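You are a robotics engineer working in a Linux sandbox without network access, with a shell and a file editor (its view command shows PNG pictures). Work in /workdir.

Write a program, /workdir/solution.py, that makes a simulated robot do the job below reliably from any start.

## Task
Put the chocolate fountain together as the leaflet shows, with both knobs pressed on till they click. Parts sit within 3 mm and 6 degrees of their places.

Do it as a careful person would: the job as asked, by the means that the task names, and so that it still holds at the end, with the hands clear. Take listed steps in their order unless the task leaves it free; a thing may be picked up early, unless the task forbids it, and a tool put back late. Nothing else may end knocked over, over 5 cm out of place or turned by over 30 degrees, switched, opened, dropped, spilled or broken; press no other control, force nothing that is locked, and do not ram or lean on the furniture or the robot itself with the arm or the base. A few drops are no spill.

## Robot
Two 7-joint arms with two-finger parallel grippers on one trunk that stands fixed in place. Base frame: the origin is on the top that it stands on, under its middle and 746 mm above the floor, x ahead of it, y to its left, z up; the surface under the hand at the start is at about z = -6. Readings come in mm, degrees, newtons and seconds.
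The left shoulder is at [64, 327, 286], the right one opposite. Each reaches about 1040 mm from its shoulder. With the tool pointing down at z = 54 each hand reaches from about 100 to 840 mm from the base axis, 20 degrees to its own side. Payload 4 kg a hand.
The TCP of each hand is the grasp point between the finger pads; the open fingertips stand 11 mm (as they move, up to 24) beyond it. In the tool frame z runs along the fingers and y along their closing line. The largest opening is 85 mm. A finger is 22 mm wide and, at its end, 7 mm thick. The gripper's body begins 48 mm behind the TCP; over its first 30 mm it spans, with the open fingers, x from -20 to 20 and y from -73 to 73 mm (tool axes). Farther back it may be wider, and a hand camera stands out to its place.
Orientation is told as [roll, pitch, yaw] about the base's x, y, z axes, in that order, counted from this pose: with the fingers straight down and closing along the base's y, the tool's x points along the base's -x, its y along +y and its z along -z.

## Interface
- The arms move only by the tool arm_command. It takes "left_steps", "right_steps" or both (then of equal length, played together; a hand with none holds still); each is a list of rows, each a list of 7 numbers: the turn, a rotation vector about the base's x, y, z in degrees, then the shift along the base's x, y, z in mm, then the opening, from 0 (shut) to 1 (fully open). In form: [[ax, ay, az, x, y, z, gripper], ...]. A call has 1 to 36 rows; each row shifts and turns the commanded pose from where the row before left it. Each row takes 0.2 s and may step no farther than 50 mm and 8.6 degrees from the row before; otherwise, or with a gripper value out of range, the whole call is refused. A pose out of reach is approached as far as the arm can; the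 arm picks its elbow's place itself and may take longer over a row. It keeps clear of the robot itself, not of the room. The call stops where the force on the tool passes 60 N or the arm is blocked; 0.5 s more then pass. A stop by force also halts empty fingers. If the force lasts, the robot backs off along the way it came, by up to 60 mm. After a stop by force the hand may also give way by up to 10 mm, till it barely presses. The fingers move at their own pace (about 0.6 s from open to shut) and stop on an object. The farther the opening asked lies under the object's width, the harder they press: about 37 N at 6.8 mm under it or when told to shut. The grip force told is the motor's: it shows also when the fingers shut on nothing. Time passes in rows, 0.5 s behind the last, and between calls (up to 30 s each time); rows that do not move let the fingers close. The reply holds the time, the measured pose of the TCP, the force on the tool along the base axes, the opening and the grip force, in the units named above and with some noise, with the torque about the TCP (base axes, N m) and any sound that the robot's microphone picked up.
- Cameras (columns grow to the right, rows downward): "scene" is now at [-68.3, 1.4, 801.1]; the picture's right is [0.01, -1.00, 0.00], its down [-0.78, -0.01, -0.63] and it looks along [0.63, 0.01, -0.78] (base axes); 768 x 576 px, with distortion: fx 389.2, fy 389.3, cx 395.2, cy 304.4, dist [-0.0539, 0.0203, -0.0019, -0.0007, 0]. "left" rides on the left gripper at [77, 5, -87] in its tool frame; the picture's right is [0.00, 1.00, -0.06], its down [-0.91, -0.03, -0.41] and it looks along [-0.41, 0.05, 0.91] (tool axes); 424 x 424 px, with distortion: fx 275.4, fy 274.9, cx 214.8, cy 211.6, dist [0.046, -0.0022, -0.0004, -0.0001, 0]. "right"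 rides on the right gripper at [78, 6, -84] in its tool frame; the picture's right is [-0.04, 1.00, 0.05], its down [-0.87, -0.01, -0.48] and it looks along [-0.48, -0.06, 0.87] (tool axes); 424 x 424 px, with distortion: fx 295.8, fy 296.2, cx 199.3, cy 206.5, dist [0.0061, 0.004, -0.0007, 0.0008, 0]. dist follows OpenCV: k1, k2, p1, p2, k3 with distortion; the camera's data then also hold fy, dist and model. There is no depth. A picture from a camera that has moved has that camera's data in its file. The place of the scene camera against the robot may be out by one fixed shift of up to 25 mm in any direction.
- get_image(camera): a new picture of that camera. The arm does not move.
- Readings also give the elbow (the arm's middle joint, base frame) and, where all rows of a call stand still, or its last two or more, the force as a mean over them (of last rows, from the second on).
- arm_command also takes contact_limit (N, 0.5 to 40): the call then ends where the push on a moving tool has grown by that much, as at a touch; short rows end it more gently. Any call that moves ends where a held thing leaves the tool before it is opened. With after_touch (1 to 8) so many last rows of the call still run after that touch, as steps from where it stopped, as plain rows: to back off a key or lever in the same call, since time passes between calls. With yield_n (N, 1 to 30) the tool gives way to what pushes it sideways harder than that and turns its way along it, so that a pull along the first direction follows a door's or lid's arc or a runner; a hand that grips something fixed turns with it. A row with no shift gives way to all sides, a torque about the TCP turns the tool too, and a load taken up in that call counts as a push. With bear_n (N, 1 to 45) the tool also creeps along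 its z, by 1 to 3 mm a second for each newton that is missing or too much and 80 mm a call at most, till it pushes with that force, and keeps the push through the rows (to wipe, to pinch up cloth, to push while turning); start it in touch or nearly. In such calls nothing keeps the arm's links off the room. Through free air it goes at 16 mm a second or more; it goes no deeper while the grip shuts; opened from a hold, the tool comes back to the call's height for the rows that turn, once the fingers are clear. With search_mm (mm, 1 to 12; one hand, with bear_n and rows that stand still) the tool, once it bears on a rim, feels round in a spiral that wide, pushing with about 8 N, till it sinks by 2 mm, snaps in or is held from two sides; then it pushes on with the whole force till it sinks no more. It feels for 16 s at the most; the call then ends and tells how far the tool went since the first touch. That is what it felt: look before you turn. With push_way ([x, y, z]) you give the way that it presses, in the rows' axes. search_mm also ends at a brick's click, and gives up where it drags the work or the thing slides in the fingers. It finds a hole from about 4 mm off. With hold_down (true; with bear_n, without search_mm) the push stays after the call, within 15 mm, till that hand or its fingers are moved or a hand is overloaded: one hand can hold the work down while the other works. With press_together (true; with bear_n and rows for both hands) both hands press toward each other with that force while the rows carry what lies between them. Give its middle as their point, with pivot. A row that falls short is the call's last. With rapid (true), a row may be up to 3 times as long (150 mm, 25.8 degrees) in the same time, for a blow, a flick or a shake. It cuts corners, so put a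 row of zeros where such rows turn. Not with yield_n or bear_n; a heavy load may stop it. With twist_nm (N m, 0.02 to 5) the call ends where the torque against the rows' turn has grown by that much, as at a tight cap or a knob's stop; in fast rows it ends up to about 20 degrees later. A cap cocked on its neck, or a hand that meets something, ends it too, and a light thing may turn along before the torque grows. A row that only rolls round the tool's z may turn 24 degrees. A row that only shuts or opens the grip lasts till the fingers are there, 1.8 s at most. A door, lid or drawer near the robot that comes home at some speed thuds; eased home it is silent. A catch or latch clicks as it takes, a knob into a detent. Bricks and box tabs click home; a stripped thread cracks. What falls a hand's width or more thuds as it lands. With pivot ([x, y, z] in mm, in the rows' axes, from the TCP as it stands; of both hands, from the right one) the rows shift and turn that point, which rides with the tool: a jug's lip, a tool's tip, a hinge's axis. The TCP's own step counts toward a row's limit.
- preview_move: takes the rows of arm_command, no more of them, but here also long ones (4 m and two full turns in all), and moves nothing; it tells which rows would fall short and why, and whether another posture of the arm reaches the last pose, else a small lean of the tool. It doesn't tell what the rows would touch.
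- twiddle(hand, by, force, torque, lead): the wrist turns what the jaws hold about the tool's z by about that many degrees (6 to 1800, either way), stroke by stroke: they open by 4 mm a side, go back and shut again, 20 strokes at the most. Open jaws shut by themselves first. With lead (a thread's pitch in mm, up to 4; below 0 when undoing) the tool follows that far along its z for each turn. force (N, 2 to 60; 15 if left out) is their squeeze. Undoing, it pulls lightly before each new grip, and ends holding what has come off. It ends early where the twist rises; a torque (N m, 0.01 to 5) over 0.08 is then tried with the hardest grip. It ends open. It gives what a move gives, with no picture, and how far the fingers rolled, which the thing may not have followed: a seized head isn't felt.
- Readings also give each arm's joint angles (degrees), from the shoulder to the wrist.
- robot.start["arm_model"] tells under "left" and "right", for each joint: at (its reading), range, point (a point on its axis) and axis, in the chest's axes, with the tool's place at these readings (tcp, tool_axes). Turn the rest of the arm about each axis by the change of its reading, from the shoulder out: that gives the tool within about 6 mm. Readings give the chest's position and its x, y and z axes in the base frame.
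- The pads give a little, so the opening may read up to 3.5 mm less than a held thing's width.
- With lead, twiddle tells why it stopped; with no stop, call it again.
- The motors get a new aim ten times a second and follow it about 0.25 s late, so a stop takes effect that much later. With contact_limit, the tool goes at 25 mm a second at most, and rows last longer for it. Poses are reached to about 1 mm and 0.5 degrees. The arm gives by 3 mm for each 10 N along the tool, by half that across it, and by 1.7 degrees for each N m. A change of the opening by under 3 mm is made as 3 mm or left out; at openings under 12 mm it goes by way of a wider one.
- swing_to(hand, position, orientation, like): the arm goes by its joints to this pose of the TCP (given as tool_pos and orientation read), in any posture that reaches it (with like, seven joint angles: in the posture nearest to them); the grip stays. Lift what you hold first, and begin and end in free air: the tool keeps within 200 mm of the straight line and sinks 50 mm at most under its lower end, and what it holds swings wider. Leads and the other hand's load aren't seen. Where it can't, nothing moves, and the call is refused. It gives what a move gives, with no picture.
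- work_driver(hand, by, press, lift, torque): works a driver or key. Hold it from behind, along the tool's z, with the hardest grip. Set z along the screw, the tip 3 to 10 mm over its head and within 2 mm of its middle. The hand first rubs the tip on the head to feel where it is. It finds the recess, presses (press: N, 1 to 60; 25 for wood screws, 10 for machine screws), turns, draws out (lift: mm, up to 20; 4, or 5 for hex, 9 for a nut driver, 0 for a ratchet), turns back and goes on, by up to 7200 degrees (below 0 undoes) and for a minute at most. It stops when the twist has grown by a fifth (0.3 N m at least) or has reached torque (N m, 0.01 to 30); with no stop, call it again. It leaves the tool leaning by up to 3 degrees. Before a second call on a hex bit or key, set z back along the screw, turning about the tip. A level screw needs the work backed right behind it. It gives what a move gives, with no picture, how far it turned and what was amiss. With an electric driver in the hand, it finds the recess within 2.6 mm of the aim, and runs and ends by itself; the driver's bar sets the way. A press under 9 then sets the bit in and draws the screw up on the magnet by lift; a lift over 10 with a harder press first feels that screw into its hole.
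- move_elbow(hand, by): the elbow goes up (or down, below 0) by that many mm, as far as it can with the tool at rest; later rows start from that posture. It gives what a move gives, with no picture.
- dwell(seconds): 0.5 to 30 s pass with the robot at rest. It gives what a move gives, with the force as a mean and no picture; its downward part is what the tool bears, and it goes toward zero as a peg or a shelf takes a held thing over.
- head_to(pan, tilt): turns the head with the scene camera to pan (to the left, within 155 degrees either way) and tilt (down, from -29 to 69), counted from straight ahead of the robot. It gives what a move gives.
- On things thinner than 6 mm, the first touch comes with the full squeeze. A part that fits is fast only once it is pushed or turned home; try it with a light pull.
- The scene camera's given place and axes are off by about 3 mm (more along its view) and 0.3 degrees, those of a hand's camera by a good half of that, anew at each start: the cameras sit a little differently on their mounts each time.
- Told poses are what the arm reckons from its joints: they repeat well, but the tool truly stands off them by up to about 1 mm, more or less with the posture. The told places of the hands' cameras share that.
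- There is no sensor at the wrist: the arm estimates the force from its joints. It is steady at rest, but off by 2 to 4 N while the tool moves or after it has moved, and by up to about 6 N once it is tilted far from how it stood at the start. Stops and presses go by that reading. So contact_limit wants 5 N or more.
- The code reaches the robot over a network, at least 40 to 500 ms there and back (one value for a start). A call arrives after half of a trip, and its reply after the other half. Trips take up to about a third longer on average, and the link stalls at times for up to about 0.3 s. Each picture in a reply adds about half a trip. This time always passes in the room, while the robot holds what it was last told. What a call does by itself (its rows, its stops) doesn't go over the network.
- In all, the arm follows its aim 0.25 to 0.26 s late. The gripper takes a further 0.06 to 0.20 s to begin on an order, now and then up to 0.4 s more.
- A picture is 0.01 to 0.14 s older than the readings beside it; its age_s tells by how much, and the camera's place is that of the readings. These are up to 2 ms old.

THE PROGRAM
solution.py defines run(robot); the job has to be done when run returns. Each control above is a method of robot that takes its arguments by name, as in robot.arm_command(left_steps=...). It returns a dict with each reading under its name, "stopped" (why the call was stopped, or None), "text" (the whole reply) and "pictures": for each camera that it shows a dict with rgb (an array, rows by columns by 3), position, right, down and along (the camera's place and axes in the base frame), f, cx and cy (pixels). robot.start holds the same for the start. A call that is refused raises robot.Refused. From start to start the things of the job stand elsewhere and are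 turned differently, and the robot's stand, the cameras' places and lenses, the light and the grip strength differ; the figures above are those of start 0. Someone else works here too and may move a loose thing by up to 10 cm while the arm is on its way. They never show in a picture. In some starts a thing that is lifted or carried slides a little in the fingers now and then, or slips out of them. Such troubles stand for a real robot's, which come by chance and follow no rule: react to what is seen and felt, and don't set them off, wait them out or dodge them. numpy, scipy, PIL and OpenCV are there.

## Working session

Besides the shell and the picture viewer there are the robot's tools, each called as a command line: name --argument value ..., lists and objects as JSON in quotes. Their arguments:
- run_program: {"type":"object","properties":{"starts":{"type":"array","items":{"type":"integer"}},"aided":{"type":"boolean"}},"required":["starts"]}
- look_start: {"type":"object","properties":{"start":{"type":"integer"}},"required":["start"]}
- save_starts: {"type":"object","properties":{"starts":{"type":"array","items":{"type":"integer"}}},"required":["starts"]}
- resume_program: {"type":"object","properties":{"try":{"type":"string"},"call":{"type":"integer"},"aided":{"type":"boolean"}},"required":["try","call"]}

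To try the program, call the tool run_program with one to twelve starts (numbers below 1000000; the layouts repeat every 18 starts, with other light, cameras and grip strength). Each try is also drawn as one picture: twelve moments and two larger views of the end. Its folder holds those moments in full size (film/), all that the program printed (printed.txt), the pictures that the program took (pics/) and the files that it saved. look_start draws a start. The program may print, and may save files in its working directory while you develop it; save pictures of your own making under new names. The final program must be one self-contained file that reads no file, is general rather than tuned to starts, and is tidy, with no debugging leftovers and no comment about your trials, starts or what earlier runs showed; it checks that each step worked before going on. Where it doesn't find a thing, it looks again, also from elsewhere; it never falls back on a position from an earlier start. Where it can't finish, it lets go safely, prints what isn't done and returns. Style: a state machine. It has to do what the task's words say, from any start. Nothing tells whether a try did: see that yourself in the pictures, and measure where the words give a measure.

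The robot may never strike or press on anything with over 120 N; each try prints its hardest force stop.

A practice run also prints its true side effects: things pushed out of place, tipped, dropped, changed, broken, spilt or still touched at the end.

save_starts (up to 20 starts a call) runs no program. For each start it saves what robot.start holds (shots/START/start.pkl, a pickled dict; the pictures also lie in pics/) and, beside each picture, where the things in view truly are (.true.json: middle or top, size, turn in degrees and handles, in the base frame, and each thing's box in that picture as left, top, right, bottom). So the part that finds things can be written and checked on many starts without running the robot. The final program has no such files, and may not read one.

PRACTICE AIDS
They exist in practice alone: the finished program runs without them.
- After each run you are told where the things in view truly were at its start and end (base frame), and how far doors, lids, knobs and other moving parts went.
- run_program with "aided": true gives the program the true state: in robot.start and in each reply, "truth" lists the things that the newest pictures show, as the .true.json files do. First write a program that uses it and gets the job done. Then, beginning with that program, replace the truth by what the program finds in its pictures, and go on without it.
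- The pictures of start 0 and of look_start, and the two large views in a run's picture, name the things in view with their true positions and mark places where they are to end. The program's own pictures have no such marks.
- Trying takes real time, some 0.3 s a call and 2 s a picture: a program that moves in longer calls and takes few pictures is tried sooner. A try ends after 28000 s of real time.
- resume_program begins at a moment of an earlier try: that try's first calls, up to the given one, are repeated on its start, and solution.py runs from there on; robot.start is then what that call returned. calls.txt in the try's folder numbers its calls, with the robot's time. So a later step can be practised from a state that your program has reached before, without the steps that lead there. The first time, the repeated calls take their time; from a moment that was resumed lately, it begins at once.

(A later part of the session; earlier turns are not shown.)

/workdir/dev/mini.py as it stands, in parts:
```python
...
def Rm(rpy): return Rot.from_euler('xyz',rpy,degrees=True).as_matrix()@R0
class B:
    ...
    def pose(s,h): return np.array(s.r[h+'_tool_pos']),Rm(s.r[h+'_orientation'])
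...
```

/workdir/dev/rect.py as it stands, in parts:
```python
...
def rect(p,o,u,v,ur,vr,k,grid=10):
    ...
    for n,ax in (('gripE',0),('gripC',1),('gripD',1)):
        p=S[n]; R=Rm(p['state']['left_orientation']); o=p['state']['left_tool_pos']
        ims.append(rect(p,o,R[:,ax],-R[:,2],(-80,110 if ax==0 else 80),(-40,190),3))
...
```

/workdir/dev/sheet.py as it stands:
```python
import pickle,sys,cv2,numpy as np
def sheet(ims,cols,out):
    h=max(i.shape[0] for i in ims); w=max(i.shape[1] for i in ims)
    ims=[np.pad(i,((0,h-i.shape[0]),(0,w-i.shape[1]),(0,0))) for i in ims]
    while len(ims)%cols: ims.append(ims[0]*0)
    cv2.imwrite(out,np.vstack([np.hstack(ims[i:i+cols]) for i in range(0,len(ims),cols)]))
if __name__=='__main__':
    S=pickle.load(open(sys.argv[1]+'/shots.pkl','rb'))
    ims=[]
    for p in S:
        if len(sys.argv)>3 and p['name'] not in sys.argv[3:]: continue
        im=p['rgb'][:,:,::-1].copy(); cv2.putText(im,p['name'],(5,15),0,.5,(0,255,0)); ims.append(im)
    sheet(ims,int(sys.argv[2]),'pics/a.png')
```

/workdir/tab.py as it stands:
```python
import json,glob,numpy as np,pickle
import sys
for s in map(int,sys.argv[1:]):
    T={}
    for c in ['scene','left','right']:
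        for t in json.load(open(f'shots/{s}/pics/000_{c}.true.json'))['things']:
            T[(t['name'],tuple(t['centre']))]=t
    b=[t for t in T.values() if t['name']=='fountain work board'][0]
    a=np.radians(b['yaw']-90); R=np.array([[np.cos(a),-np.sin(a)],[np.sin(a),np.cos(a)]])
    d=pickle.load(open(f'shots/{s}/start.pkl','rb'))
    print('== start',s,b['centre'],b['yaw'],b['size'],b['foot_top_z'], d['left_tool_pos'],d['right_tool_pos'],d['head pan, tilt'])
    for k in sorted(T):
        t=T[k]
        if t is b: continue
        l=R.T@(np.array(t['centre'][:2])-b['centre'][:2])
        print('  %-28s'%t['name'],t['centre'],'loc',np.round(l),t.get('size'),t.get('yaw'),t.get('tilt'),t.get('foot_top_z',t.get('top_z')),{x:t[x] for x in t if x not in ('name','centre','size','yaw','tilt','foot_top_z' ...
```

View /workdir/pics/a.png

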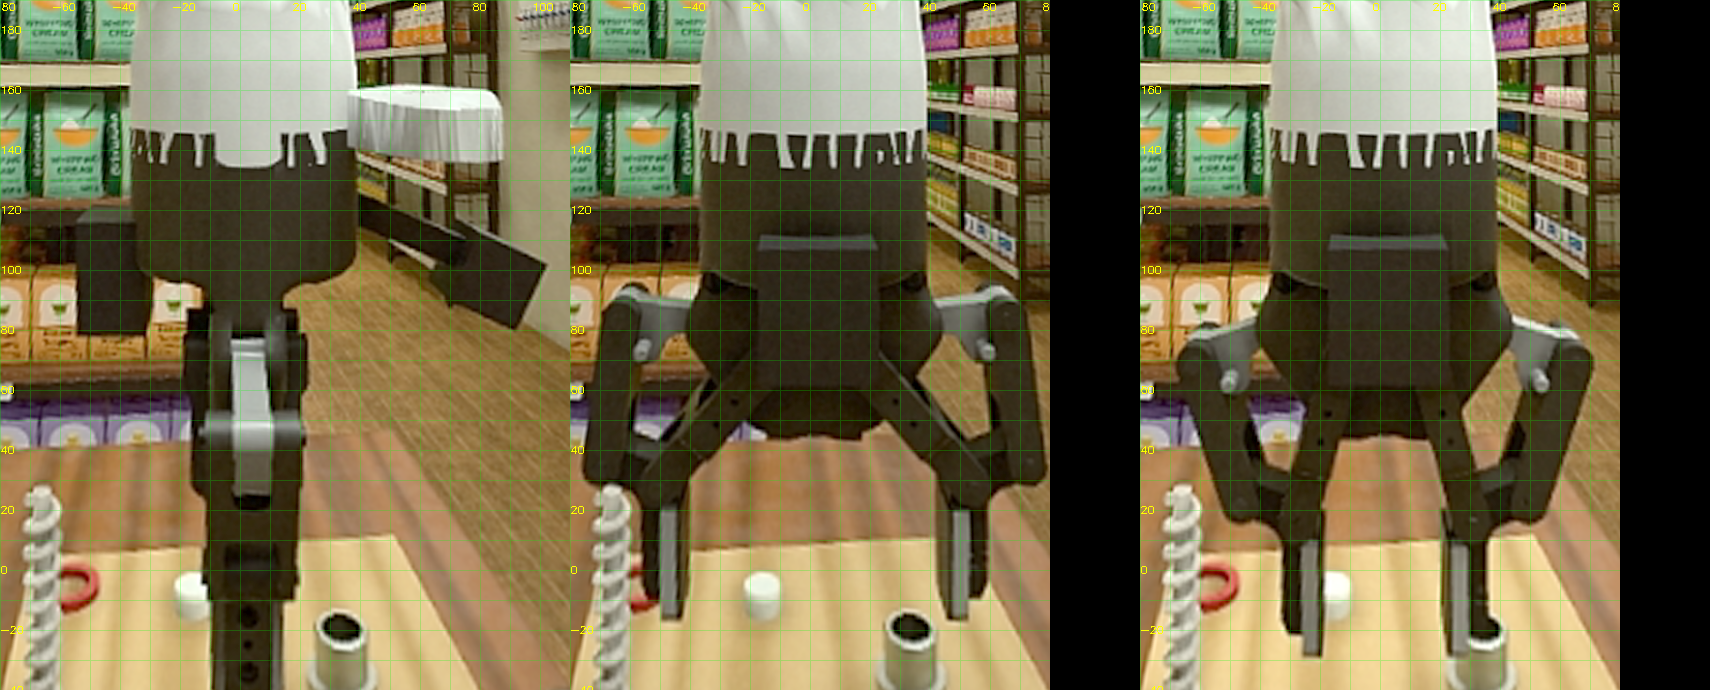

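```bash
cd /workdir && cat > /tmp/t.py <<'E'
import sys; sys.path.insert(0,'dev')
from rect import *
S={p['name']:p for p in pickle.load(open('runs/006_start18/shots.pkl','rb'))}
def side(n,c,r,h,k,g=5):
    p=S[n]; c=np.array(c,float); d=c-p['position']; u=np.array([d[1],-d[0],0]); u/=np.linalg.norm(u)
    return rect(p,c,u,np.array([0,0,1.]),(-r,r),h,k,g)
a=[side('side2',(644,-343,7.4),60,(-25,50),4.5),side('side2',(668,-207,7.4),45,(-25,50),4.5),side('side2',(445,-362,7.4),35,(-25,50),4.5),side('tube2',(562,247,7.4),25,(-5,70),4.5)]
b=[side('side2',(513,2.2,7.4),105,(-10,110),3.5,10),side('side4',(513,2.2,7.4),25,(50,100),8.4),side('auger',(397,221,7.4),20,(100,160),7),side('auger2',(397,221,7.4),20,(-10,50),7)]
sheet([np.hstack(a),np.hstack([x[:420] for x in b])],1,'pics/a.png')
E
python3 /tmp/t.py
```

```text
(no output)
```

View /workdir/pics/a.png

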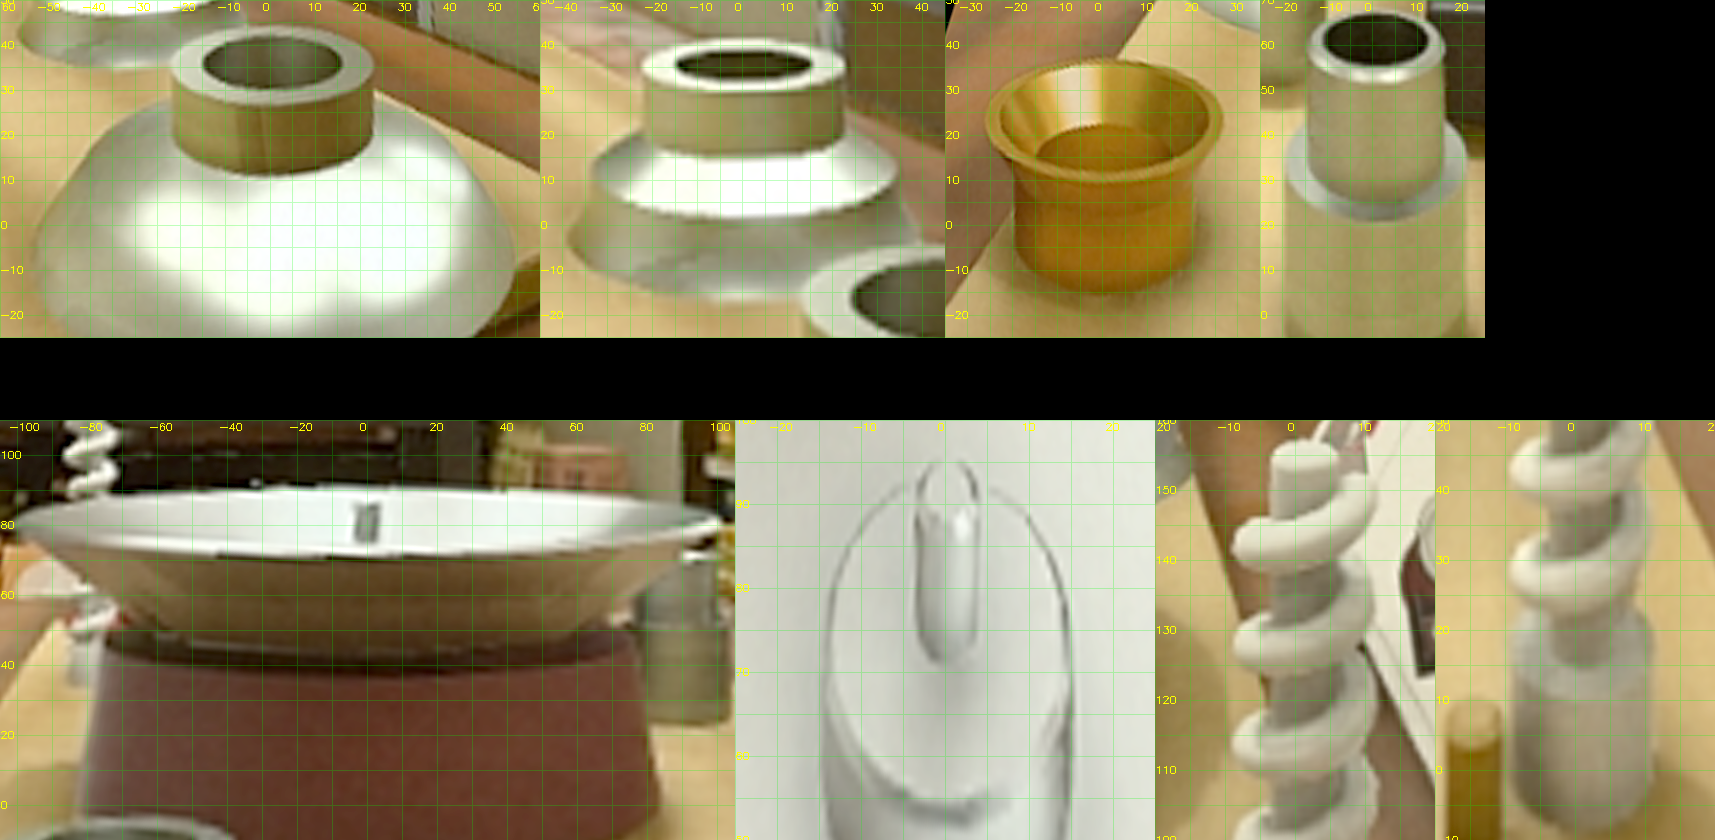

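```bash
mkdir -p /workdir/src && cd /workdir && python3 tab.py $(seq 0 17) | sed 's/\.0//g' | grep -E "leaflet|==" | sed 's/   */ /g' | awk '/==/{printf "%s yaw %s ",$3,$7;next}{print}' | cut -c1-110
cat > src/b_geom.py <<'E'
# ------------------------------------------------------------------ geometry

UP = np.array([0.0, 0.0, 1.0])


def unit(v):
    v = np.asarray(v, float)
    return v / np.maximum(np.linalg.norm(v, axis=-1, keepdims=True), 1e-12)


def norm(v):
    return np.linalg.norm(v, axis=-1)


def turn(rotvec):
    """Rotation matrix of a rotation vector in degrees."""
    return Rotation.from_rotvec(np.array(rotvec, float), degrees=True).as_matrix()


def rotvec_of(matrix):
    return Rotation.from_matrix(matrix).as_rotvec(degrees=True)


def angle_between(a, b):
    return np.degrees(np.arccos(np.clip(np.sum(unit(a) * unit(b), axis=-1), -1, 1)))


def turn_onto(a, b):
    """The smallest rotation that takes direction a to direction b."""
    axis = np.cross(a, b)
    if norm(axis) < 1e-9:
        axis = np.cross(a, [0.6, 0.8, 0.0])
    return turn(unit(axis) * angle_between(a, b))


def heading(degrees):
    return np.array([np.cos(np.radians(degrees)), np.sin(np.radians(degrees)), 0.0])


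def bearing(v):
    return float(np.degrees(np.arctan2(v[1], v[0])))


class Pose:
    """A rigid placement: rotation R, then shift p."""

    def __init__(self, p=(0, 0, 0), R=None):
        self.p = np.array(p, float)
        self.R = np.eye(3) if R is None else R

    def __matmul__(self, other):
        return Pose(self.R @ other.p + self.p, self.R @ other.R)

    def __call__(self, points):
        return np.asarray(points, float) @ self.R.T + self.p

    def local(self, points):
        return (np.asarray(points, float) - self.p) @ self.R

    def inverse(self):
        return Pose(-self.p @ self.R, self.R.T)

    def moved(self, shift):
        return Pose(self.p + shift, self.R)

    def turned(self, R, about):
        return Pose(R @ (self.p - about) + about, R @ self.R)

    @property
    def axis(self):
        return self.R[:, 2]


class Revolved:
    """A solid of revolution about z, from its counter-clockwise (radius, height) profile."""

    def __init__(self, profile, scale=1.0):
        self.a = np.array(profile, float) * scale
        self.along = np.roll(self.a, -1, axis=0) - self.a
        self.length = norm(self.along)
        self.normal = self.along[:, ::-1] * [1, -1] / self.length[:, None]
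        self.real = self.a[:, 0] + self.along[:, 0] / 2 > 0
        self.sharp = np.sum(self.normal * np.roll(self.normal, 1, axis=0), axis=1) < 0.88
        self.radius, self.height = self.a.max(axis=0)
        self.middle = UP * (self.height + self.a[:, 1].min()) / 2
        self.reach = norm(self.a - [0, self.middle[2]]).max()

    def distance(self, points):
        """Signed distance of the points from the solid."""
        q = np.stack([norm(points[:, :2]), points[:, 2]], axis=1)[:, None] - self.a[self.real]
        along = self.along[self.real]
        t = np.clip(np.sum(q * along, axis=2) / self.length[self.real] ** 2, 0, 1)
        nearest = norm(q - t[..., None] * along).min(axis=1)
        spans = (q[..., 1] >= 0) != (q[..., 1] >= along[:, 1])
        outward = (q[..., 1] * along[:, 0] - q[..., 0] * along[:, 1]) * along[:, 1] > 0
        return np.where(np.sum(spans & outward, axis=1) % 2, -nearest, nearest)

    def hides(self, points, eye):
        """Which of the points the solid hides from the eye."""
        ray = unit(eye - points)
        a, along, (nr, nz) = self.a[self.real], self.along[self.real], self.normal[self.real].T
        k = nr * a[:, 0] + nz * (a[:, 1] - points[:, 2:])
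        m = nz * ray[:, 2:]
        qa = nr ** 2 * np.sum(ray[:, :2] ** 2, axis=1)[:, None] - m ** 2
        qb = nr ** 2 * np.sum(ray[:, :2] * points[:, :2], axis=1)[:, None] + k * m
        qc = nr ** 2 * np.sum(points[:, :2] ** 2, axis=1)[:, None] - k ** 2
        disc = qb ** 2 - qa * qc
        hidden = np.zeros(len(points), bool)
        for root in (np.sqrt(np.abs(disc)), -np.sqrt(np.abs(disc))):
            t = (root - qb) / np.where(np.abs(qa) < 1e-9, 1e-9, qa)
            hit = points[:, None] + t[..., None] * ray[:, None]
            r, z = norm(hit[..., :2]) - a[:, 0], hit[..., 2] - a[:, 1]
            share = (r * along[:, 0] + z * along[:, 1]) / self.length[self.real] ** 2
            on_face = (np.abs(r * nr + z * nz) < 1e-2) & (share > 0) & (share < 1)
            hidden |= np.any((disc > -1e-6) & (t > 0.3) & (t < norm(eye - points)[:, None]) & on_face, axis=1)
        return hidden

    def outline(self, eye, spacing):
        """Points and tangents of the rims and silhouettes that show from the eye."""
        rims = np.flatnonzero(self.a[:, 0] > 0)
        counts = np.maximum(10, 2 * np.pi * self.a[rims, 0] / spacing).astype(int)
        index = np.repeat(rims, counts)
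        phi = np.concatenate([np.arange(n) * 2 * np.pi / n for n in counts])
        c, s, (r, z) = np.cos(phi), np.sin(phi), self.a[index].T
        sight = np.stack([eye[0] * c + eye[1] * s - r, eye[2] - z], axis=1)
        faces = [np.sum(sight * self.normal[i], axis=1) > 0 for i in (index, index - 1)]
        keep = (faces[0] != faces[1]) | (self.sharp[index] & faces[0])
        points = [np.stack([r * c, r * s, z], axis=1)[keep]]
        tangents = [np.stack([-s, c, 0 * c], axis=1)[keep]]

        walls = np.flatnonzero(self.real & (self.normal[:, 0] > 0.05) & (self.length > spacing))
        if len(walls):
            counts = (self.length[walls] / spacing).astype(int)
            index = np.repeat(walls, counts)
            share = np.concatenate([(np.arange(n) + 0.5) / n for n in counts])
            r, z = (self.a[index] + share[:, None] * self.along[index]).T
            nr, nz = self.normal[index].T
            cosine = (nr * r + nz * (z - eye[2])) / (nr * max(norm(eye[:2]), 1e-6))
            keep = np.abs(cosine) < 1
            for side in (1, -1):
                phi = np.arctan2(eye[1], eye[0]) + side * np.arccos(np.clip(cosine, -1, 1))
                c, s = np.cos(phi), np.sin(phi)
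                points.append(np.stack([r * c, r * s, z], axis=1)[keep])
                tangents.append(np.stack([-nz * c, -nz * s, nr], axis=1)[keep])
        points, tangents = np.concatenate(points), np.concatenate(tangents)
        seen = ~self.hides(points, eye)
        return points[seen], tangents[seen]

    def skin(self, spacing):
        """Points spread over the outward faces."""
        rings = [self.a[i] + self.along[i] * t
                 for i in np.flatnonzero(self.real & (self.normal[:, 0] > -0.05))
                 for t in np.arange(0, 1, min(1.0, spacing / self.length[i]))]
        return np.array([[r * np.cos(phi), r * np.sin(phi), z] for r, z in rings
                         for phi in np.linspace(0, 2 * np.pi, int(2 * np.pi * r / spacing) + 1, endpoint=False)])


class Block:
    """A box between two corners."""

    def __init__(self, low, high, scale=1.0):
        self.low, self.high = np.minimum(low, high) * scale, np.maximum(low, high) * scale
        self.middle = (self.low + self.high) / 2
        self.reach = norm(self.high - self.middle)

    def distance(self, points):
        beyond = np.abs(points - self.middle) - (self.high - self.middle)
        return norm(np.maximum(beyond, 0)) + np.minimum(beyond.max(axis=-1), 0)

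    def hides(self, points, eye):
        ray = eye - points + 1e-9
        first, second = (self.low - points) / ray, (self.high - points) / ray
        enter, leave = np.minimum(first, second).max(axis=1), np.maximum(first, second).min(axis=1)
        return (enter < leave) & (leave > 0.004) & (enter < 1)


class Wire:
    """Edges given as polylines."""

    def __init__(self, lines, scale=1.0):
        lines = [np.array(line, float) * scale for line in lines]
        self.start = np.concatenate([line[:-1] for line in lines])
        self.step = np.concatenate([np.diff(line, axis=0) for line in lines])
        self.middle = self.start.mean(axis=0)
        self.reach = norm(self.start - self.middle).max()

    def outline(self, eye, spacing):
        ends = np.cumsum(norm(self.step))
        at = np.arange(spacing / 2, ends[-1], spacing)
        i = np.searchsorted(ends, at)
        tangents = unit(self.step[i])
        return self.start[i] + self.step[i] - tangents * (ends[i] - at)[:, None], tangents


class Body:
    """A shape at a pose."""

    def __init__(self, shape, pose):
        self.shape, self.pose = shape, pose

    @property
    def middle(self):
        return self.pose(self.shape.middle)

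    def distance(self, points, cap=40.0):
        """Signed distances of the points, exact below the cap."""
        result = np.maximum(norm(points - self.middle) - self.shape.reach, cap)
        near = result <= cap
        if near.any():
            result[near] = self.shape.distance(self.pose.local(points[near]))
        return result

    def hides(self, points, eye):
        ray, offset = unit(points - eye), self.middle - eye
        hidden = offset @ offset - (ray @ offset) ** 2 < self.shape.reach ** 2
        if hidden.any():
            hidden[hidden] = self.shape.hides(self.pose.local(points[hidden]), self.pose.local(eye))
        return hidden


E
cat > src/a_head.py <<'E'
"""Puts the chocolate fountain together, step by step as its leaflet shows.

Lengths are in mm, angles in degrees and forces in N, all in the robot's base frame.
"""
import itertools

import cv2
import numpy as np
from scipy import ndimage
from scipy.spatial.transform import Rotation

E
cat > src/d_view.py <<'E'
# -------------------------------------------------------------------- seeing

class View:
    """One picture, undistorted, with its camera's pose and its edges."""

    BINS = 12

    def __init__(self, picture, name, mounts, blockers=()):
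        self.name, self.mounts, self.blockers = name, mounts, list(blockers)
        axes = np.array([picture["right"], picture["down"], picture["along"]], float).T
        self.told = Pose(picture["position"], Rotation.from_matrix(axes).as_matrix())
        self.f = np.array([picture["f"], picture.get("fy", picture["f"])], float)
        self.c = np.array([picture["cx"], picture["cy"]], float)
        lens = np.array([[self.f[0], 0, self.c[0]], [0, self.f[1], self.c[1]], [0, 0, 1]])
        rgb = np.asarray(picture["rgb"], np.float32)
        self.size = np.array(rgb.shape[1::-1])
        maps = cv2.initUndistortRectifyMap(lens, np.array(picture.get("dist", np.zeros(5)), float), None, lens,
                                           rgb.shape[1::-1], cv2.CV_32FC1)
        self.valid = (maps[0] > 2) & (maps[0] < self.size[0] - 3) & (maps[1] > 2) & (maps[1] < self.size[1] - 3)
        self.valid[[0, -1]] = self.valid[:, [0, -1]] = False
        self.rgb = cv2.GaussianBlur(cv2.remap(rgb, *maps, cv2.INTER_CUBIC, borderMode=cv2.BORDER_REPLICATE), (0, 0), 0.8)
        tone = np.sqrt(np.maximum(self.rgb, 0) + 25)
        grey = tone.mean(axis=2, keepdims=True)
        tone = grey + 1.8 * (tone - grey)
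        gx, gy = (cv2.Scharr(tone, -1, *order, scale=1 / 32) for order in ((1, 0), (0, 1)))
        self.tensor = np.stack([np.sum(a * b, axis=2) for a, b in ((gx, gx), (gx, gy), (gy, gy))], axis=2)
        self.faint = max(7 * float(np.median(self.tensor[..., 0] + self.tensor[..., 2])), 0.012)
        self.spread = {}

    @property
    def camera(self):
        return self.told @ self.mounts[self.name]

    def pixels(self, points, camera=None):
        local = (camera or self.camera).local(points)
        return local[..., :2] / np.maximum(local[..., 2:], 1.0) * self.f + self.c

    def cells(self, pixels):
        at = np.clip(np.rint(pixels), 0, self.size - 1).astype(int)
        return at[..., 1], at[..., 0]

    def shows(self, points, others=()):
        seen = self.valid[self.cells(self.pixels(points))]
        eye = self.camera.p
        for body in itertools.chain(self.blockers, others):
            seen &= ~body.hides(points, eye)
        return seen

    def colours(self, points):
        return self.rgb[self.cells(self.pixels(points))]

    def trace(self, body, others=(), step=2.5):
        """The body's visible outline: its points in the body's frame, their pixels and normals, the share in sight."""
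        camera = self.camera
        spacing = step * norm(body.middle - camera.p) / self.f[0]
        local, tangents = body.shape.outline(body.pose.local(camera.p), spacing)
        seen = self.shows(body.pose(local), others)
        local, tangents = local[seen], tangents[seen]
        pixels = self.pixels(body.pose(local), camera)
        way = unit(self.pixels(body.pose(local + 0.1 * tangents), camera) - pixels)
        return local, pixels, way[:, ::-1] * [1, -1], float(seen.mean()) if len(seen) else 0.0

    def across(self, pixels, normals, offsets):
        """Squared contrast across and along the outline, at offsets from it."""
        at = (pixels[:, None] + offsets[:, None] * normals[:, None]).astype(np.float32)
        xx, xy, yy = np.moveaxis(cv2.remap(self.tensor, at, None, cv2.INTER_CUBIC), 2, 0)
        nx, ny = normals[:, :1], normals[:, 1:]
        square = np.maximum(xx * nx * nx + 2 * xy * nx * ny + yy * ny * ny, 1e-9)
        return square, np.maximum(xx + yy - square, 0)

    def edges_near(self, pixels, normals, reach):
        """For each outline point the offset of the likeliest edge along its normal, and that edge's quality."""
        offsets = np.arange(-reach - 0.75, reach + 1, 0.75)
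        square, stray = self.across(pixels, normals, offsets)
        quality = (square / (square + 8 * stray + self.faint))[:, 1:-1]
        level = np.log(square)
        left, mid, right = level[:, :-2], level[:, 1:-1], level[:, 2:]
        quality = quality * ((mid >= left) & (mid > right))
        where = offsets[1:-1] + 0.375 * (right - left) / np.maximum(2 * mid - left - right, 1e-6) * (quality > 0)
        best = np.argmax(quality * square[:, 1:-1] ** 0.15 * np.exp(-(where / reach) ** 2), axis=1)
        rows = np.arange(len(best))
        return where[rows, best], quality[rows, best]

    def response(self, slack):
        """Edge quality for each direction, spread over some pixels."""
        if slack not in self.spread:
            xx, xy, yy = np.moveaxis(self.tensor, 2, 0)
            total = xx + yy
            crest = total >= 0.9 * cv2.GaussianBlur(total, (0, 0), 1.3)
            kernel = cv2.getStructuringElement(cv2.MORPH_ELLIPSE, (2 * slack + 1,) * 2)
            layers = []
            for nx, ny, _ in map(heading, np.arange(self.BINS) * 180 / self.BINS):
                square = xx * nx * nx + 2 * xy * nx * ny + yy * ny * ny
                quality = crest * square / (square + 8 * (total - square) + self.faint)
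                layers.append(cv2.blur(cv2.dilate(np.uint8(255 * np.clip(quality, 0, 1)), kernel), (3, 3)))
            self.spread[slack] = np.array(layers) * self.valid
        return self.spread[slack]


def support(views, body, others=()):
    """How much of the body's visible outline lies on edges, and the largest share of it in sight."""
    marks, sight = [], 0.0
    for view in views:
        _, pixels, normals, share = view.trace(body, others)
        if len(pixels) >= 8:
            where, quality = view.edges_near(pixels, normals, 2.25)
            marks.append(quality * np.exp(-(where / 1.7) ** 2))
            sight = max(sight, share)
    return (float(np.concatenate(marks).mean()) if marks else 0.0), sight


def fit(views, bodies_at, spread, others=(), reaches=(4.5, 3, 3, 1.5, 1.5), camera_at=None, start=None):
    """The parameters, each expected within its spread of zero, whose bodies lie best on the pictures' edges."""
    spread = np.asarray(spread, float)
    x = np.zeros(len(spread)) if start is None else np.array(start, float)
    camera_at = camera_at or (lambda view, _: view.camera)
    nudges = np.diag(spread * 1e-3)
    for reach in reaches:
        bodies = bodies_at(x)
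        nudged = [bodies_at(x + nudge) for nudge in nudges]
        lhs, rhs = np.eye(len(x)), -x / spread
        for view in views:
            camera = camera_at(view, x)
            cameras = [camera_at(view, x + nudge) for nudge in nudges]
            for i, body in enumerate(bodies):
                rest = [b for b in bodies if b is not body and not isinstance(b.shape, Wire)]
                local, _, normals, _ = view.trace(body, [*others, *rest])
                if len(local) < 5:
                    continue
                pixels = view.pixels(body.pose(local), camera)
                where, quality = view.edges_near(pixels, normals, reach)
                slopes = np.stack([np.sum((view.pixels(b[i].pose(local), c) - pixels) * normals, axis=1) * 1e3
                                   for b, c in zip(nudged, cameras)], axis=1)
                weight = quality ** 2 / (1 + (2.5 * where / reach) ** 2) / max(1.0, reach / 1.5) ** 2
                lhs += slopes.T @ (slopes * weight[:, None])
                rhs += slopes.T @ (weight * where)
        x = x + np.linalg.solve(lhs, rhs) * spread
    return x


E
cat > dev/prof.py <<'E'
import pickle,sys
sys.path.insert(0,'dev')
from sheet import sheet
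exec(''.join(open('src/'+f).read() for f in('a_head.py','b_geom.py','d_view.py')))
np.set_printoptions(precision=2,suppress=True,linewidth=170)
mounts={'left':Pose(),'right':Pose()}
V={}
for r,names in(('005','tierL crown tierS boss side1 tube lying panel knob ring'),('006','r0 side1 side2 side3 side4 auger auger2 tube2 lying augertop')):
    for p in pickle.load(open(f'runs/{r}_start18/shots.pkl','rb')):
        if p['name'] in names.split():
            from mini import Rm
            T=Pose(p['state'][p['cam']+'_tool_pos'],Rm(p['state'][p['cam']+'_orientation']))
            V[r[2]+p['name']]=View(p,p['cam'],mounts,[Body(Block([-13,s*41,-60],[13,s*70,13]),T) for s in(1,-1)])
def circle(c,r): return [np.array(c)+r*heading(a) for a in range(0,361,10)]
P=dict(bx=513,by=2.2,yaw=6,rim=98,rimz=79.5,rimi=95,rimiz=81,fl=54,flz=58,bo=14.6,boz=73,pin=3.7,pinz=89.5,ft=80,sh=75,shz=46,
 dx=26,dy=146,dz=33,dr=17,dw=16,sr=2.7,sz=45,px=58,py=175,
 t1x=562,t1y=247,t2x=621,t2y=152,tr=20,ts=35,tn=14.7,th=60.5,ti=11.7,so=15.5,sd=10,lx=679,ly=238,lz=13.6,lyaw=1,
 Lx=469,Ly=-183,Mx=644,My=-343,Sx=668,Sy=-207,co=22.4,ci=15.5,ch=37,cb=21.5,LR=66.3,MR=52.6,SR=39,Sr=33,Sz=12,Mr=42,Mz=13,Lr=51,Lz=13,ez=1,
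 cx=445,cy=-362,cr=20,cz=14,cR=26.3,cZ=25,cI=23.5,cIz=26,ci2=15.5,kx=474,ky=351,kr=13,kh=17.5,hx=649,hy=-20,rx=382,ry=368,ro=22,ri=15.5,rh=5.9,
 ax=397,ay=221,ar=10,ah=19,asr=4.7,aH=154,z0=7.4,pp=0,
 **{h+str(i):0 for h in('left','right') for i in range(6)})
def build(P):
    g=type('g',(),P); z=g.z0; B={}
    T=Pose([g.bx,g.by,z],turn(UP*g.yaw))
    B['bowl']=Body(Revolved([(0,0),(g.ft,0),(g.sh,g.shz),(60,g.shz+3),(60,55),(g.rim,g.rimz),(g.rimi,g.rimiz),(g.fl,g.flz),(g.bo,g.flz),(g.bo,g.boz),(g.pin,g.boz),(g.pin,g.pinz),(0,g.pinz)]),T)
    B['disc']=Body(Wire([circle((-g.dx,g.dy,g.dz),g.dr),circle((g.dx,g.dy,g.dz),g.dw),[(-g.px,100,g.dz),(-g.px,g.py,g.dz),(g.px,g.py,g.dz),(g.px,100,g.dz)]]),T)
    for s in(1,-1): B['shaft%d'%s]=Body(Revolved([(0,g.dz),(g.sr,g.dz),(g.sr,g.sz),(0,g.sz)]),T@Pose([s*g.dx,g.dy,0]))
    tube=Revolved([(g.so,0),(g.tr,0),(g.tr,g.ts),(g.tn,g.ts),(g.tn,g.th),(g.ti,g.th),(g.ti,g.sd),(g.so,g.sd)])
    B['t1']=Body(tube,Pose([g.t1x,g.t1y,z]));B['t2']=Body(tube,Pose([g.t2x,g.t2y,z]));B['t3']=Body(tube,Pose([g.lx,g.ly,g.lz],turn(UP*g.lyaw)@turn([0,90,0])))
    for k in 'LMS':
        B[k]=Body(Revolved([(P[k+'R']-3,g.ez),(P[k+'R'],g.ez),(P[k+'r'],P[k+'z']),(g.co,g.cb),(g.co,g.ch),(g.ci,g.ch),(g.ci,21),(20,21)]),Pose([P[k+'x'],P[k+'y'],z]))
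    B['crown']=Body(Revolved([(g.ci2,0),(g.cr,0),(g.cr,g.cz),(g.cR,g.cZ),(g.cI,g.cIz),(g.ci2,g.cz)]),Pose([g.cx,g.cy,z]))
    kn=Revolved([(0,0),(g.kr,0),(g.kr,g.kh),(0,g.kh)])
    B['k']=Body(kn,Pose([g.kx,g.ky,z]));B['h']=Body(kn,Pose([g.hx,g.hy,z]))
    B['ring']=Body(Revolved([(g.ri,0),(g.ro,0),(g.ro,g.rh),(g.ri,g.rh)]),Pose([g.rx,g.ry,z]))
    B['hub']=Body(Revolved([(0,0),(g.ar,0),(g.ar,g.ah),(0,g.ah)]),Pose([g.ax,g.ay,z]))
    B['tip']=Body(Revolved([(0,g.aH-6),(g.asr,g.aH-6),(g.asr,g.aH),(0,g.aH)]),Pose([g.ax,g.ay,z]))
    return B
from scipy.spatial import cKDTree
keys=list(P); x0=np.array([P[k] for k in keys],float)
sp=np.array([(2 if k[-1] in '012' else .2) if k[:-1] in mounts else .05 if k=='z0' else .4 if k[-1] in 'xy' and k[0] not in 'bdpl' else 3 for k in keys])
x=x0.copy()
def shifted(b,b2,loc):
    if isinstance(b.shape,Wire):
        d=loc[:,None]-b.shape.start; t=np.clip((d*b.shape.step).sum(2)/(b.shape.step**2).sum(1),0,1); i=norm(d-t[...,None]*b.shape.step).argmin(1); t=t[np.arange(len(i)),i]
        return b2.pose(b2.shape.start[i]+t[:,None]*b2.shape.step[i])
    rz=np.stack([norm(loc[:,:2]),loc[:,2]],1); s=b.shape
    d=rz[:,None]-s.a; t=np.clip((d*s.along).sum(2)/s.length**2,0,1); i=norm(d-t[...,None]*s.along).argmin(1); t=t[np.arange(len(i)),i]
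    n=b2.shape.a[i]+t[:,None]*b2.shape.along[i]
    return b2.pose(np.c_[unit(loc[:,:2])*n[:,:1],n[:,1]])
def sig(b): return np.r_[b.pose.p,b.pose.R.ravel(),(b.shape.start if isinstance(b.shape,Wire) else b.shape.a).ravel()]
c0={n:v.c.copy() for n,v in V.items()}
for reach in (6,4.5,4.5,3,3,3,2.25,2.25,1.5,1.5,1.5):
    Q=dict(zip(keys,x)); B=build(Q); N=[build({**Q,k:Q[k]+.01}) for k in keys]
    def mt(Q,h): return Pose([Q[h+str(i)] for i in range(3)],turn([Q[h+str(i)] for i in range(3,6)]))
    for h in mounts: mounts[h]=mt(Q,h)
    dep={n:[j for j in range(len(keys)) if np.abs(sig(N[j][n])-sig(b)).max()>0] for n,b in B.items()}
    H=np.diag(1/sp**2); g=(x0-x)/sp**2; res={}
    for vn,v in V.items():
        v.c=c0[vn]+Q['pp']; Hs=np.eye(3)*.1; gs=np.zeros(3)
        for n,b in B.items():
            if n=='L' and vn[0]=='5': continue
            loc,px,nr,sh=v.trace(b,[o for o in B.values() if o is not b and not isinstance(o.shape,Wire)])
            if len(loc)<5: continue
            w,q=v.edges_near(px,nr,reach); J=np.zeros((len(w),len(keys)))
            for j in dep[n]: J[:,j]=((v.pixels(shifted(b,N[j][n],loc))-px)*nr).sum(1)*100
            for i in range(6):
                k=v.name+str(i); J[:,keys.index(k)]=((v.pixels(b.pose(loc),v.told@mt({**Q,k:Q[k]+.01},v.name))-px)*nr).sum(1)*100
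            J[:,keys.index('pp')]=nr.sum(1)
            wt=q**2/(1+(2.5*w/reach)**2); H+=J.T@(J*wt[:,None]); g+=J.T@(wt*w)
            Js=np.stack([((v.pixels(b.pose(loc)+e*.01)-px)*nr).sum(1)*100 for e in np.eye(3)],1); Hs+=Js.T@(Js*wt[:,None]); gs+=Js.T@(wt*w)
        res[vn]=np.linalg.solve(Hs,gs)
    x=x+np.linalg.solve(H,g)
print({k:round(float(a),2) for k,a in zip(keys,x)}); print(res)
ims=[]
for vn in sys.argv[1:]:
    v=V[vn]; im=cv2.resize(v.rgb[:,:,::-1].clip(0,255).astype(np.uint8),None,fx=2,fy=2)
    for n,b in B.items():
        for u in v.trace(b,[o for o in B.values() if o is not b and not isinstance(o.shape,Wire)])[1]: im[int(u[1]*2+1),int(u[0]*2+1)]=(255,0,0)
    ims.append(im[:660])
sheet(ims,2,'pics/a.png')
E
time python3 dev/prof.py 5panel 6side4 | sed "s/'//g; s/array//g"
```

```text
0 yaw 96  chocolate fountain leaflet [238, 35, 131] loc [-289. 50.] [434, 199, 274] 95 0 [-6, 268] 
1 yaw 87  chocolate fountain leaflet [267, -161, 120] loc [-295. -43.] [406, 186, 257] 89 0 [-9, 248] 
2 yaw 90  chocolate fountain leaflet [257, -18, 125] loc [-292. -3.] [421, 193, 266] 86 0 [-8, 257] 
3 yaw 88  chocolate fountain leaflet [237, 29, 132] loc [-293. 27.] [434, 199, 274] 95 0 [-5, 269] 
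4 yaw 89  chocolate fountain leaflet [317, -2, 121] loc [-294. 8.] [399, 183, 252] 95 0 [-5, 247] 
5 yaw 90  chocolate fountain leaflet [315, 3, 128] loc [-272. -30.] [434, 199, 274] 87 0 [-9, 265] 
6 yaw 91  chocolate fountain leaflet [244, 38, 134] loc [-315. 54.] [433, 199, 274] 84 0 [-3, 271] 
7 yaw 85  chocolate fountain leaflet [259, 88, 134] loc [-294. 57.] [434, 199, 274] 87 0 [-3, 271] 
8 yaw 93  chocolate fountain leaflet [254, -29, 130] loc [-301. -47.] [415, 190, 262] 87 0 [-1, 261] 
9 yaw 83  chocolate fountain leaflet [239, -35, 124] loc [-297. -84.] [401, 184, 253] 87 0 [-2, 251] 
10 yaw 87  chocolate fountain leaflet [271, -182, 126] loc [-276. -88.] [413, 189, 261] 85 0 [-4, 257] 
11 yaw 89  chocolate fountain leaflet [305, -140, 135] loc [-288. -71.] [434, 199, 274] 90 0 [-2, 272] 
12 yaw 85  chocolate fountain leaflet [313, 58, 127] loc [-305. 86.] [416, 191, 263] 99 0 [-4, 258] 
13 yaw 93  chocolate fountain leaflet [302, 10, 121] loc [-304. 70.] [403, 185, 255] 97 0 [-7, 248] 
14 yaw 52  chocolate fountain leaflet [341, 165, 128] loc [-294. 67.] [434, 199, 274] 58 0 [-9, 265] 
15 yaw 83  chocolate fountain leaflet [319, 9, 120] loc [-265. 17.] [397, 182, 251] 84 0 [-5, 245] 
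16 yaw 84  chocolate fountain leaflet [330, -127, 128] loc [-282. -56.] [411, 188, 260] 90 0 [-2, 258] 
17 yaw 89  chocolate fountain leaflet [301, -93, 117] loc [-302. 14.] [398, 182, 251] 94 0 [-9, 243] 
{bx: 512.9, by: 4.6, yaw: 6.94, rim: 100.38, rimz: 83.21, rimi: 97.43, rimiz: 85.92, fl: 64.43, flz: 58.23, bo: 15.1, boz: 73.07, pin: 3.87, pinz: 88.26, ft: 81.08, sh: 75.62, shz: 50.45, dx: 26.4, dy: 149.76, dz: 37.85, dr: 19.03, dw: 21.02, sr: 1.92, sz: 49.4, px: 60.02, py: 171.91, t1x: 562.18, t1y: 246.94, t2x: 621.03, t2y: 151.66, tr: 19.94, ts: 34.99, tn: 14.81, th: 60.37, ti: 11.36, so: 16.57, sd: 10.72, lx: 679.11, ly: 237.53, lz: 12.93, lyaw: 1.32, Lx: 469.46, Ly: -183.09, Mx: 644.57, My: -342.53, Sx: 668.0, Sy: -207.12, co: 22.49, ci: 15.26, ch: 37.02, cb: 22.83, LR: 66.25, MR: 52.55, SR: 38.91, Sr: 33.66, Sz: 14.6, Mr: 43.08, Mz: 13.72, Lr: 53.55, Lz: 12.7, ez: -0.18, cx: 445.24, cy: -362.0, cr: 19.65, cz: 14.73, cR: 26.38, cZ: 25.83, cI: 23.06, cIz: 25.91, ci2: 15.84, kx: 473.59, ky: 350.56, kr: 12.52, kh: 16.68, hx: 649.14, hy: -20.06, rx: 382.3, ry: 367.64, ro: 22.47, ri: 15.62, rh: 6.71, ax: 397.13, ay: 221.16, ar: 10.06, ah: 17.98, asr: 5.38, aH: 153.35, z0: 7.39, pp: -0.03, left0: -1.02, left1: 0.39, left2: 2.84, left3: -0.1, left4: 0.09, left5: -0.13, right0: -0.29, right1: 0.2, right2: -0.22, right3: 0.21, right4: 0.0, right5: -0.03}
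{5tierL: ([-0.01, -0.22,  0.23]), 5crown: ([0.03, 0.03, 0.04]), 5tierS: ([-0.08,  0.02, -0.08]), 5boss: ([-0.04, -0.08, -0.08]), 5side1: ([0.13, 0.09, 0.12]), 5tube: ([-0.03, -0.08,  0.01]), 5lying: ([-0.1 , -0.03,  0.09]), 5panel: ([-0.12,  0.06,  0.12]), 5knob: ([ 0.  ,  0.  , -0.16]), 5ring: ([-0.02,  0.04,  0.04]), 6r0: ([-0.05, -0.14,  0.17]), 6side1: ([ 0.12, -0.19,  0.24]), 6side2: ([-0.09, -0.13, -0.03]), 6side3: ([-0.07, -0.09,  0.18]), 6side4: ([ 0.06, -0.04,  0.08]), 6auger: ([-0.11, -0.  ,  0.15]), 6auger2: ([0.1 , 0.04, 0.14]), 6tube2: ([-0.03,  0.02,  0.01]), 6lying: ([ 0.  , -0.02, -0.25]), 6augertop: ([-0.17,  0.11, -0.15])}
real	0m9.656s
user	0m17.793s
sys	0m0.198s
```

View /workdir/pics/a.png

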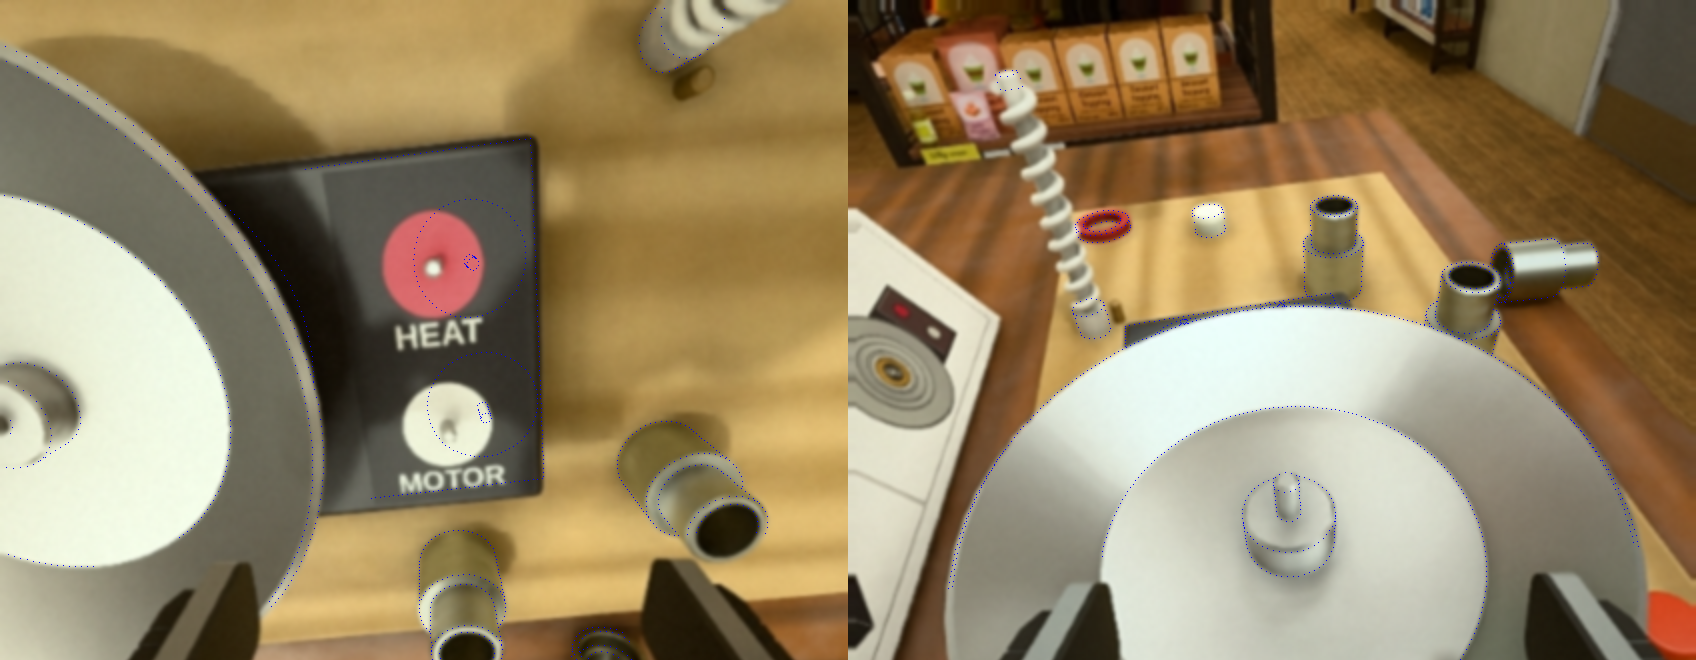

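```bash
cd /workdir && sed -i 's/dx=26,dy=146,dz=33,dr=17,dw=16,sr=2.7,sz=45,px=58,py=175/dx=29,dy=137,dz=36,dr=17,dw=17,sr=2.7,sz=48,px=62,py=172/; s/by=2.2,yaw=6,rim=98,rimz=79.5,rimi=95,rimiz=81,fl=54/by=4.6,yaw=6,rim=100,rimz=83.5,rimi=97.5,rimiz=86,fl=64.4/' dev/prof.py && python3 dev/prof.py 5tube 6auger | sed "s/'//g; s/array//g" | cut -c1-420 | head -1
python3 - <<'E'
import cv2,numpy as np
a=cv2.imread('/workdir/pics/a.png')
b=cv2.resize(cv2.imread('/workdir/shots/10/pics/000_scene.png')[330:480,320:640],None,fx=2.8,fy=2.8)
cv2.imwrite('/workdir/pics/a.png',np.hstack([a[:420,:300],a[100:520,950:1350],b]))
E
```

```text
{bx: 512.86, by: 4.58, yaw: 5.65, rim: 100.51, rimz: 83.35, rimi: 97.39, rimiz: 85.98, fl: 64.43, flz: 58.28, bo: 15.12, boz: 73.08, pin: 3.85, pinz: 88.5, ft: 81.17, sh: 75.64, shz: 50.49, dx: 29.08, dy: 136.38, dz: 39.14, dr: 17.14, dw: 17.17, sr: 2.56, sz: 49.09, px: 63.04, py: 171.81, t1x: 562.2, t1y: 246.89, t2x: 621.04, t2y: 151.59, tr: 19.95, ts: 34.96, tn: 14.81, th: 60.32, ti: 11.36, so: 16.59, sd: 10.71, lx
```

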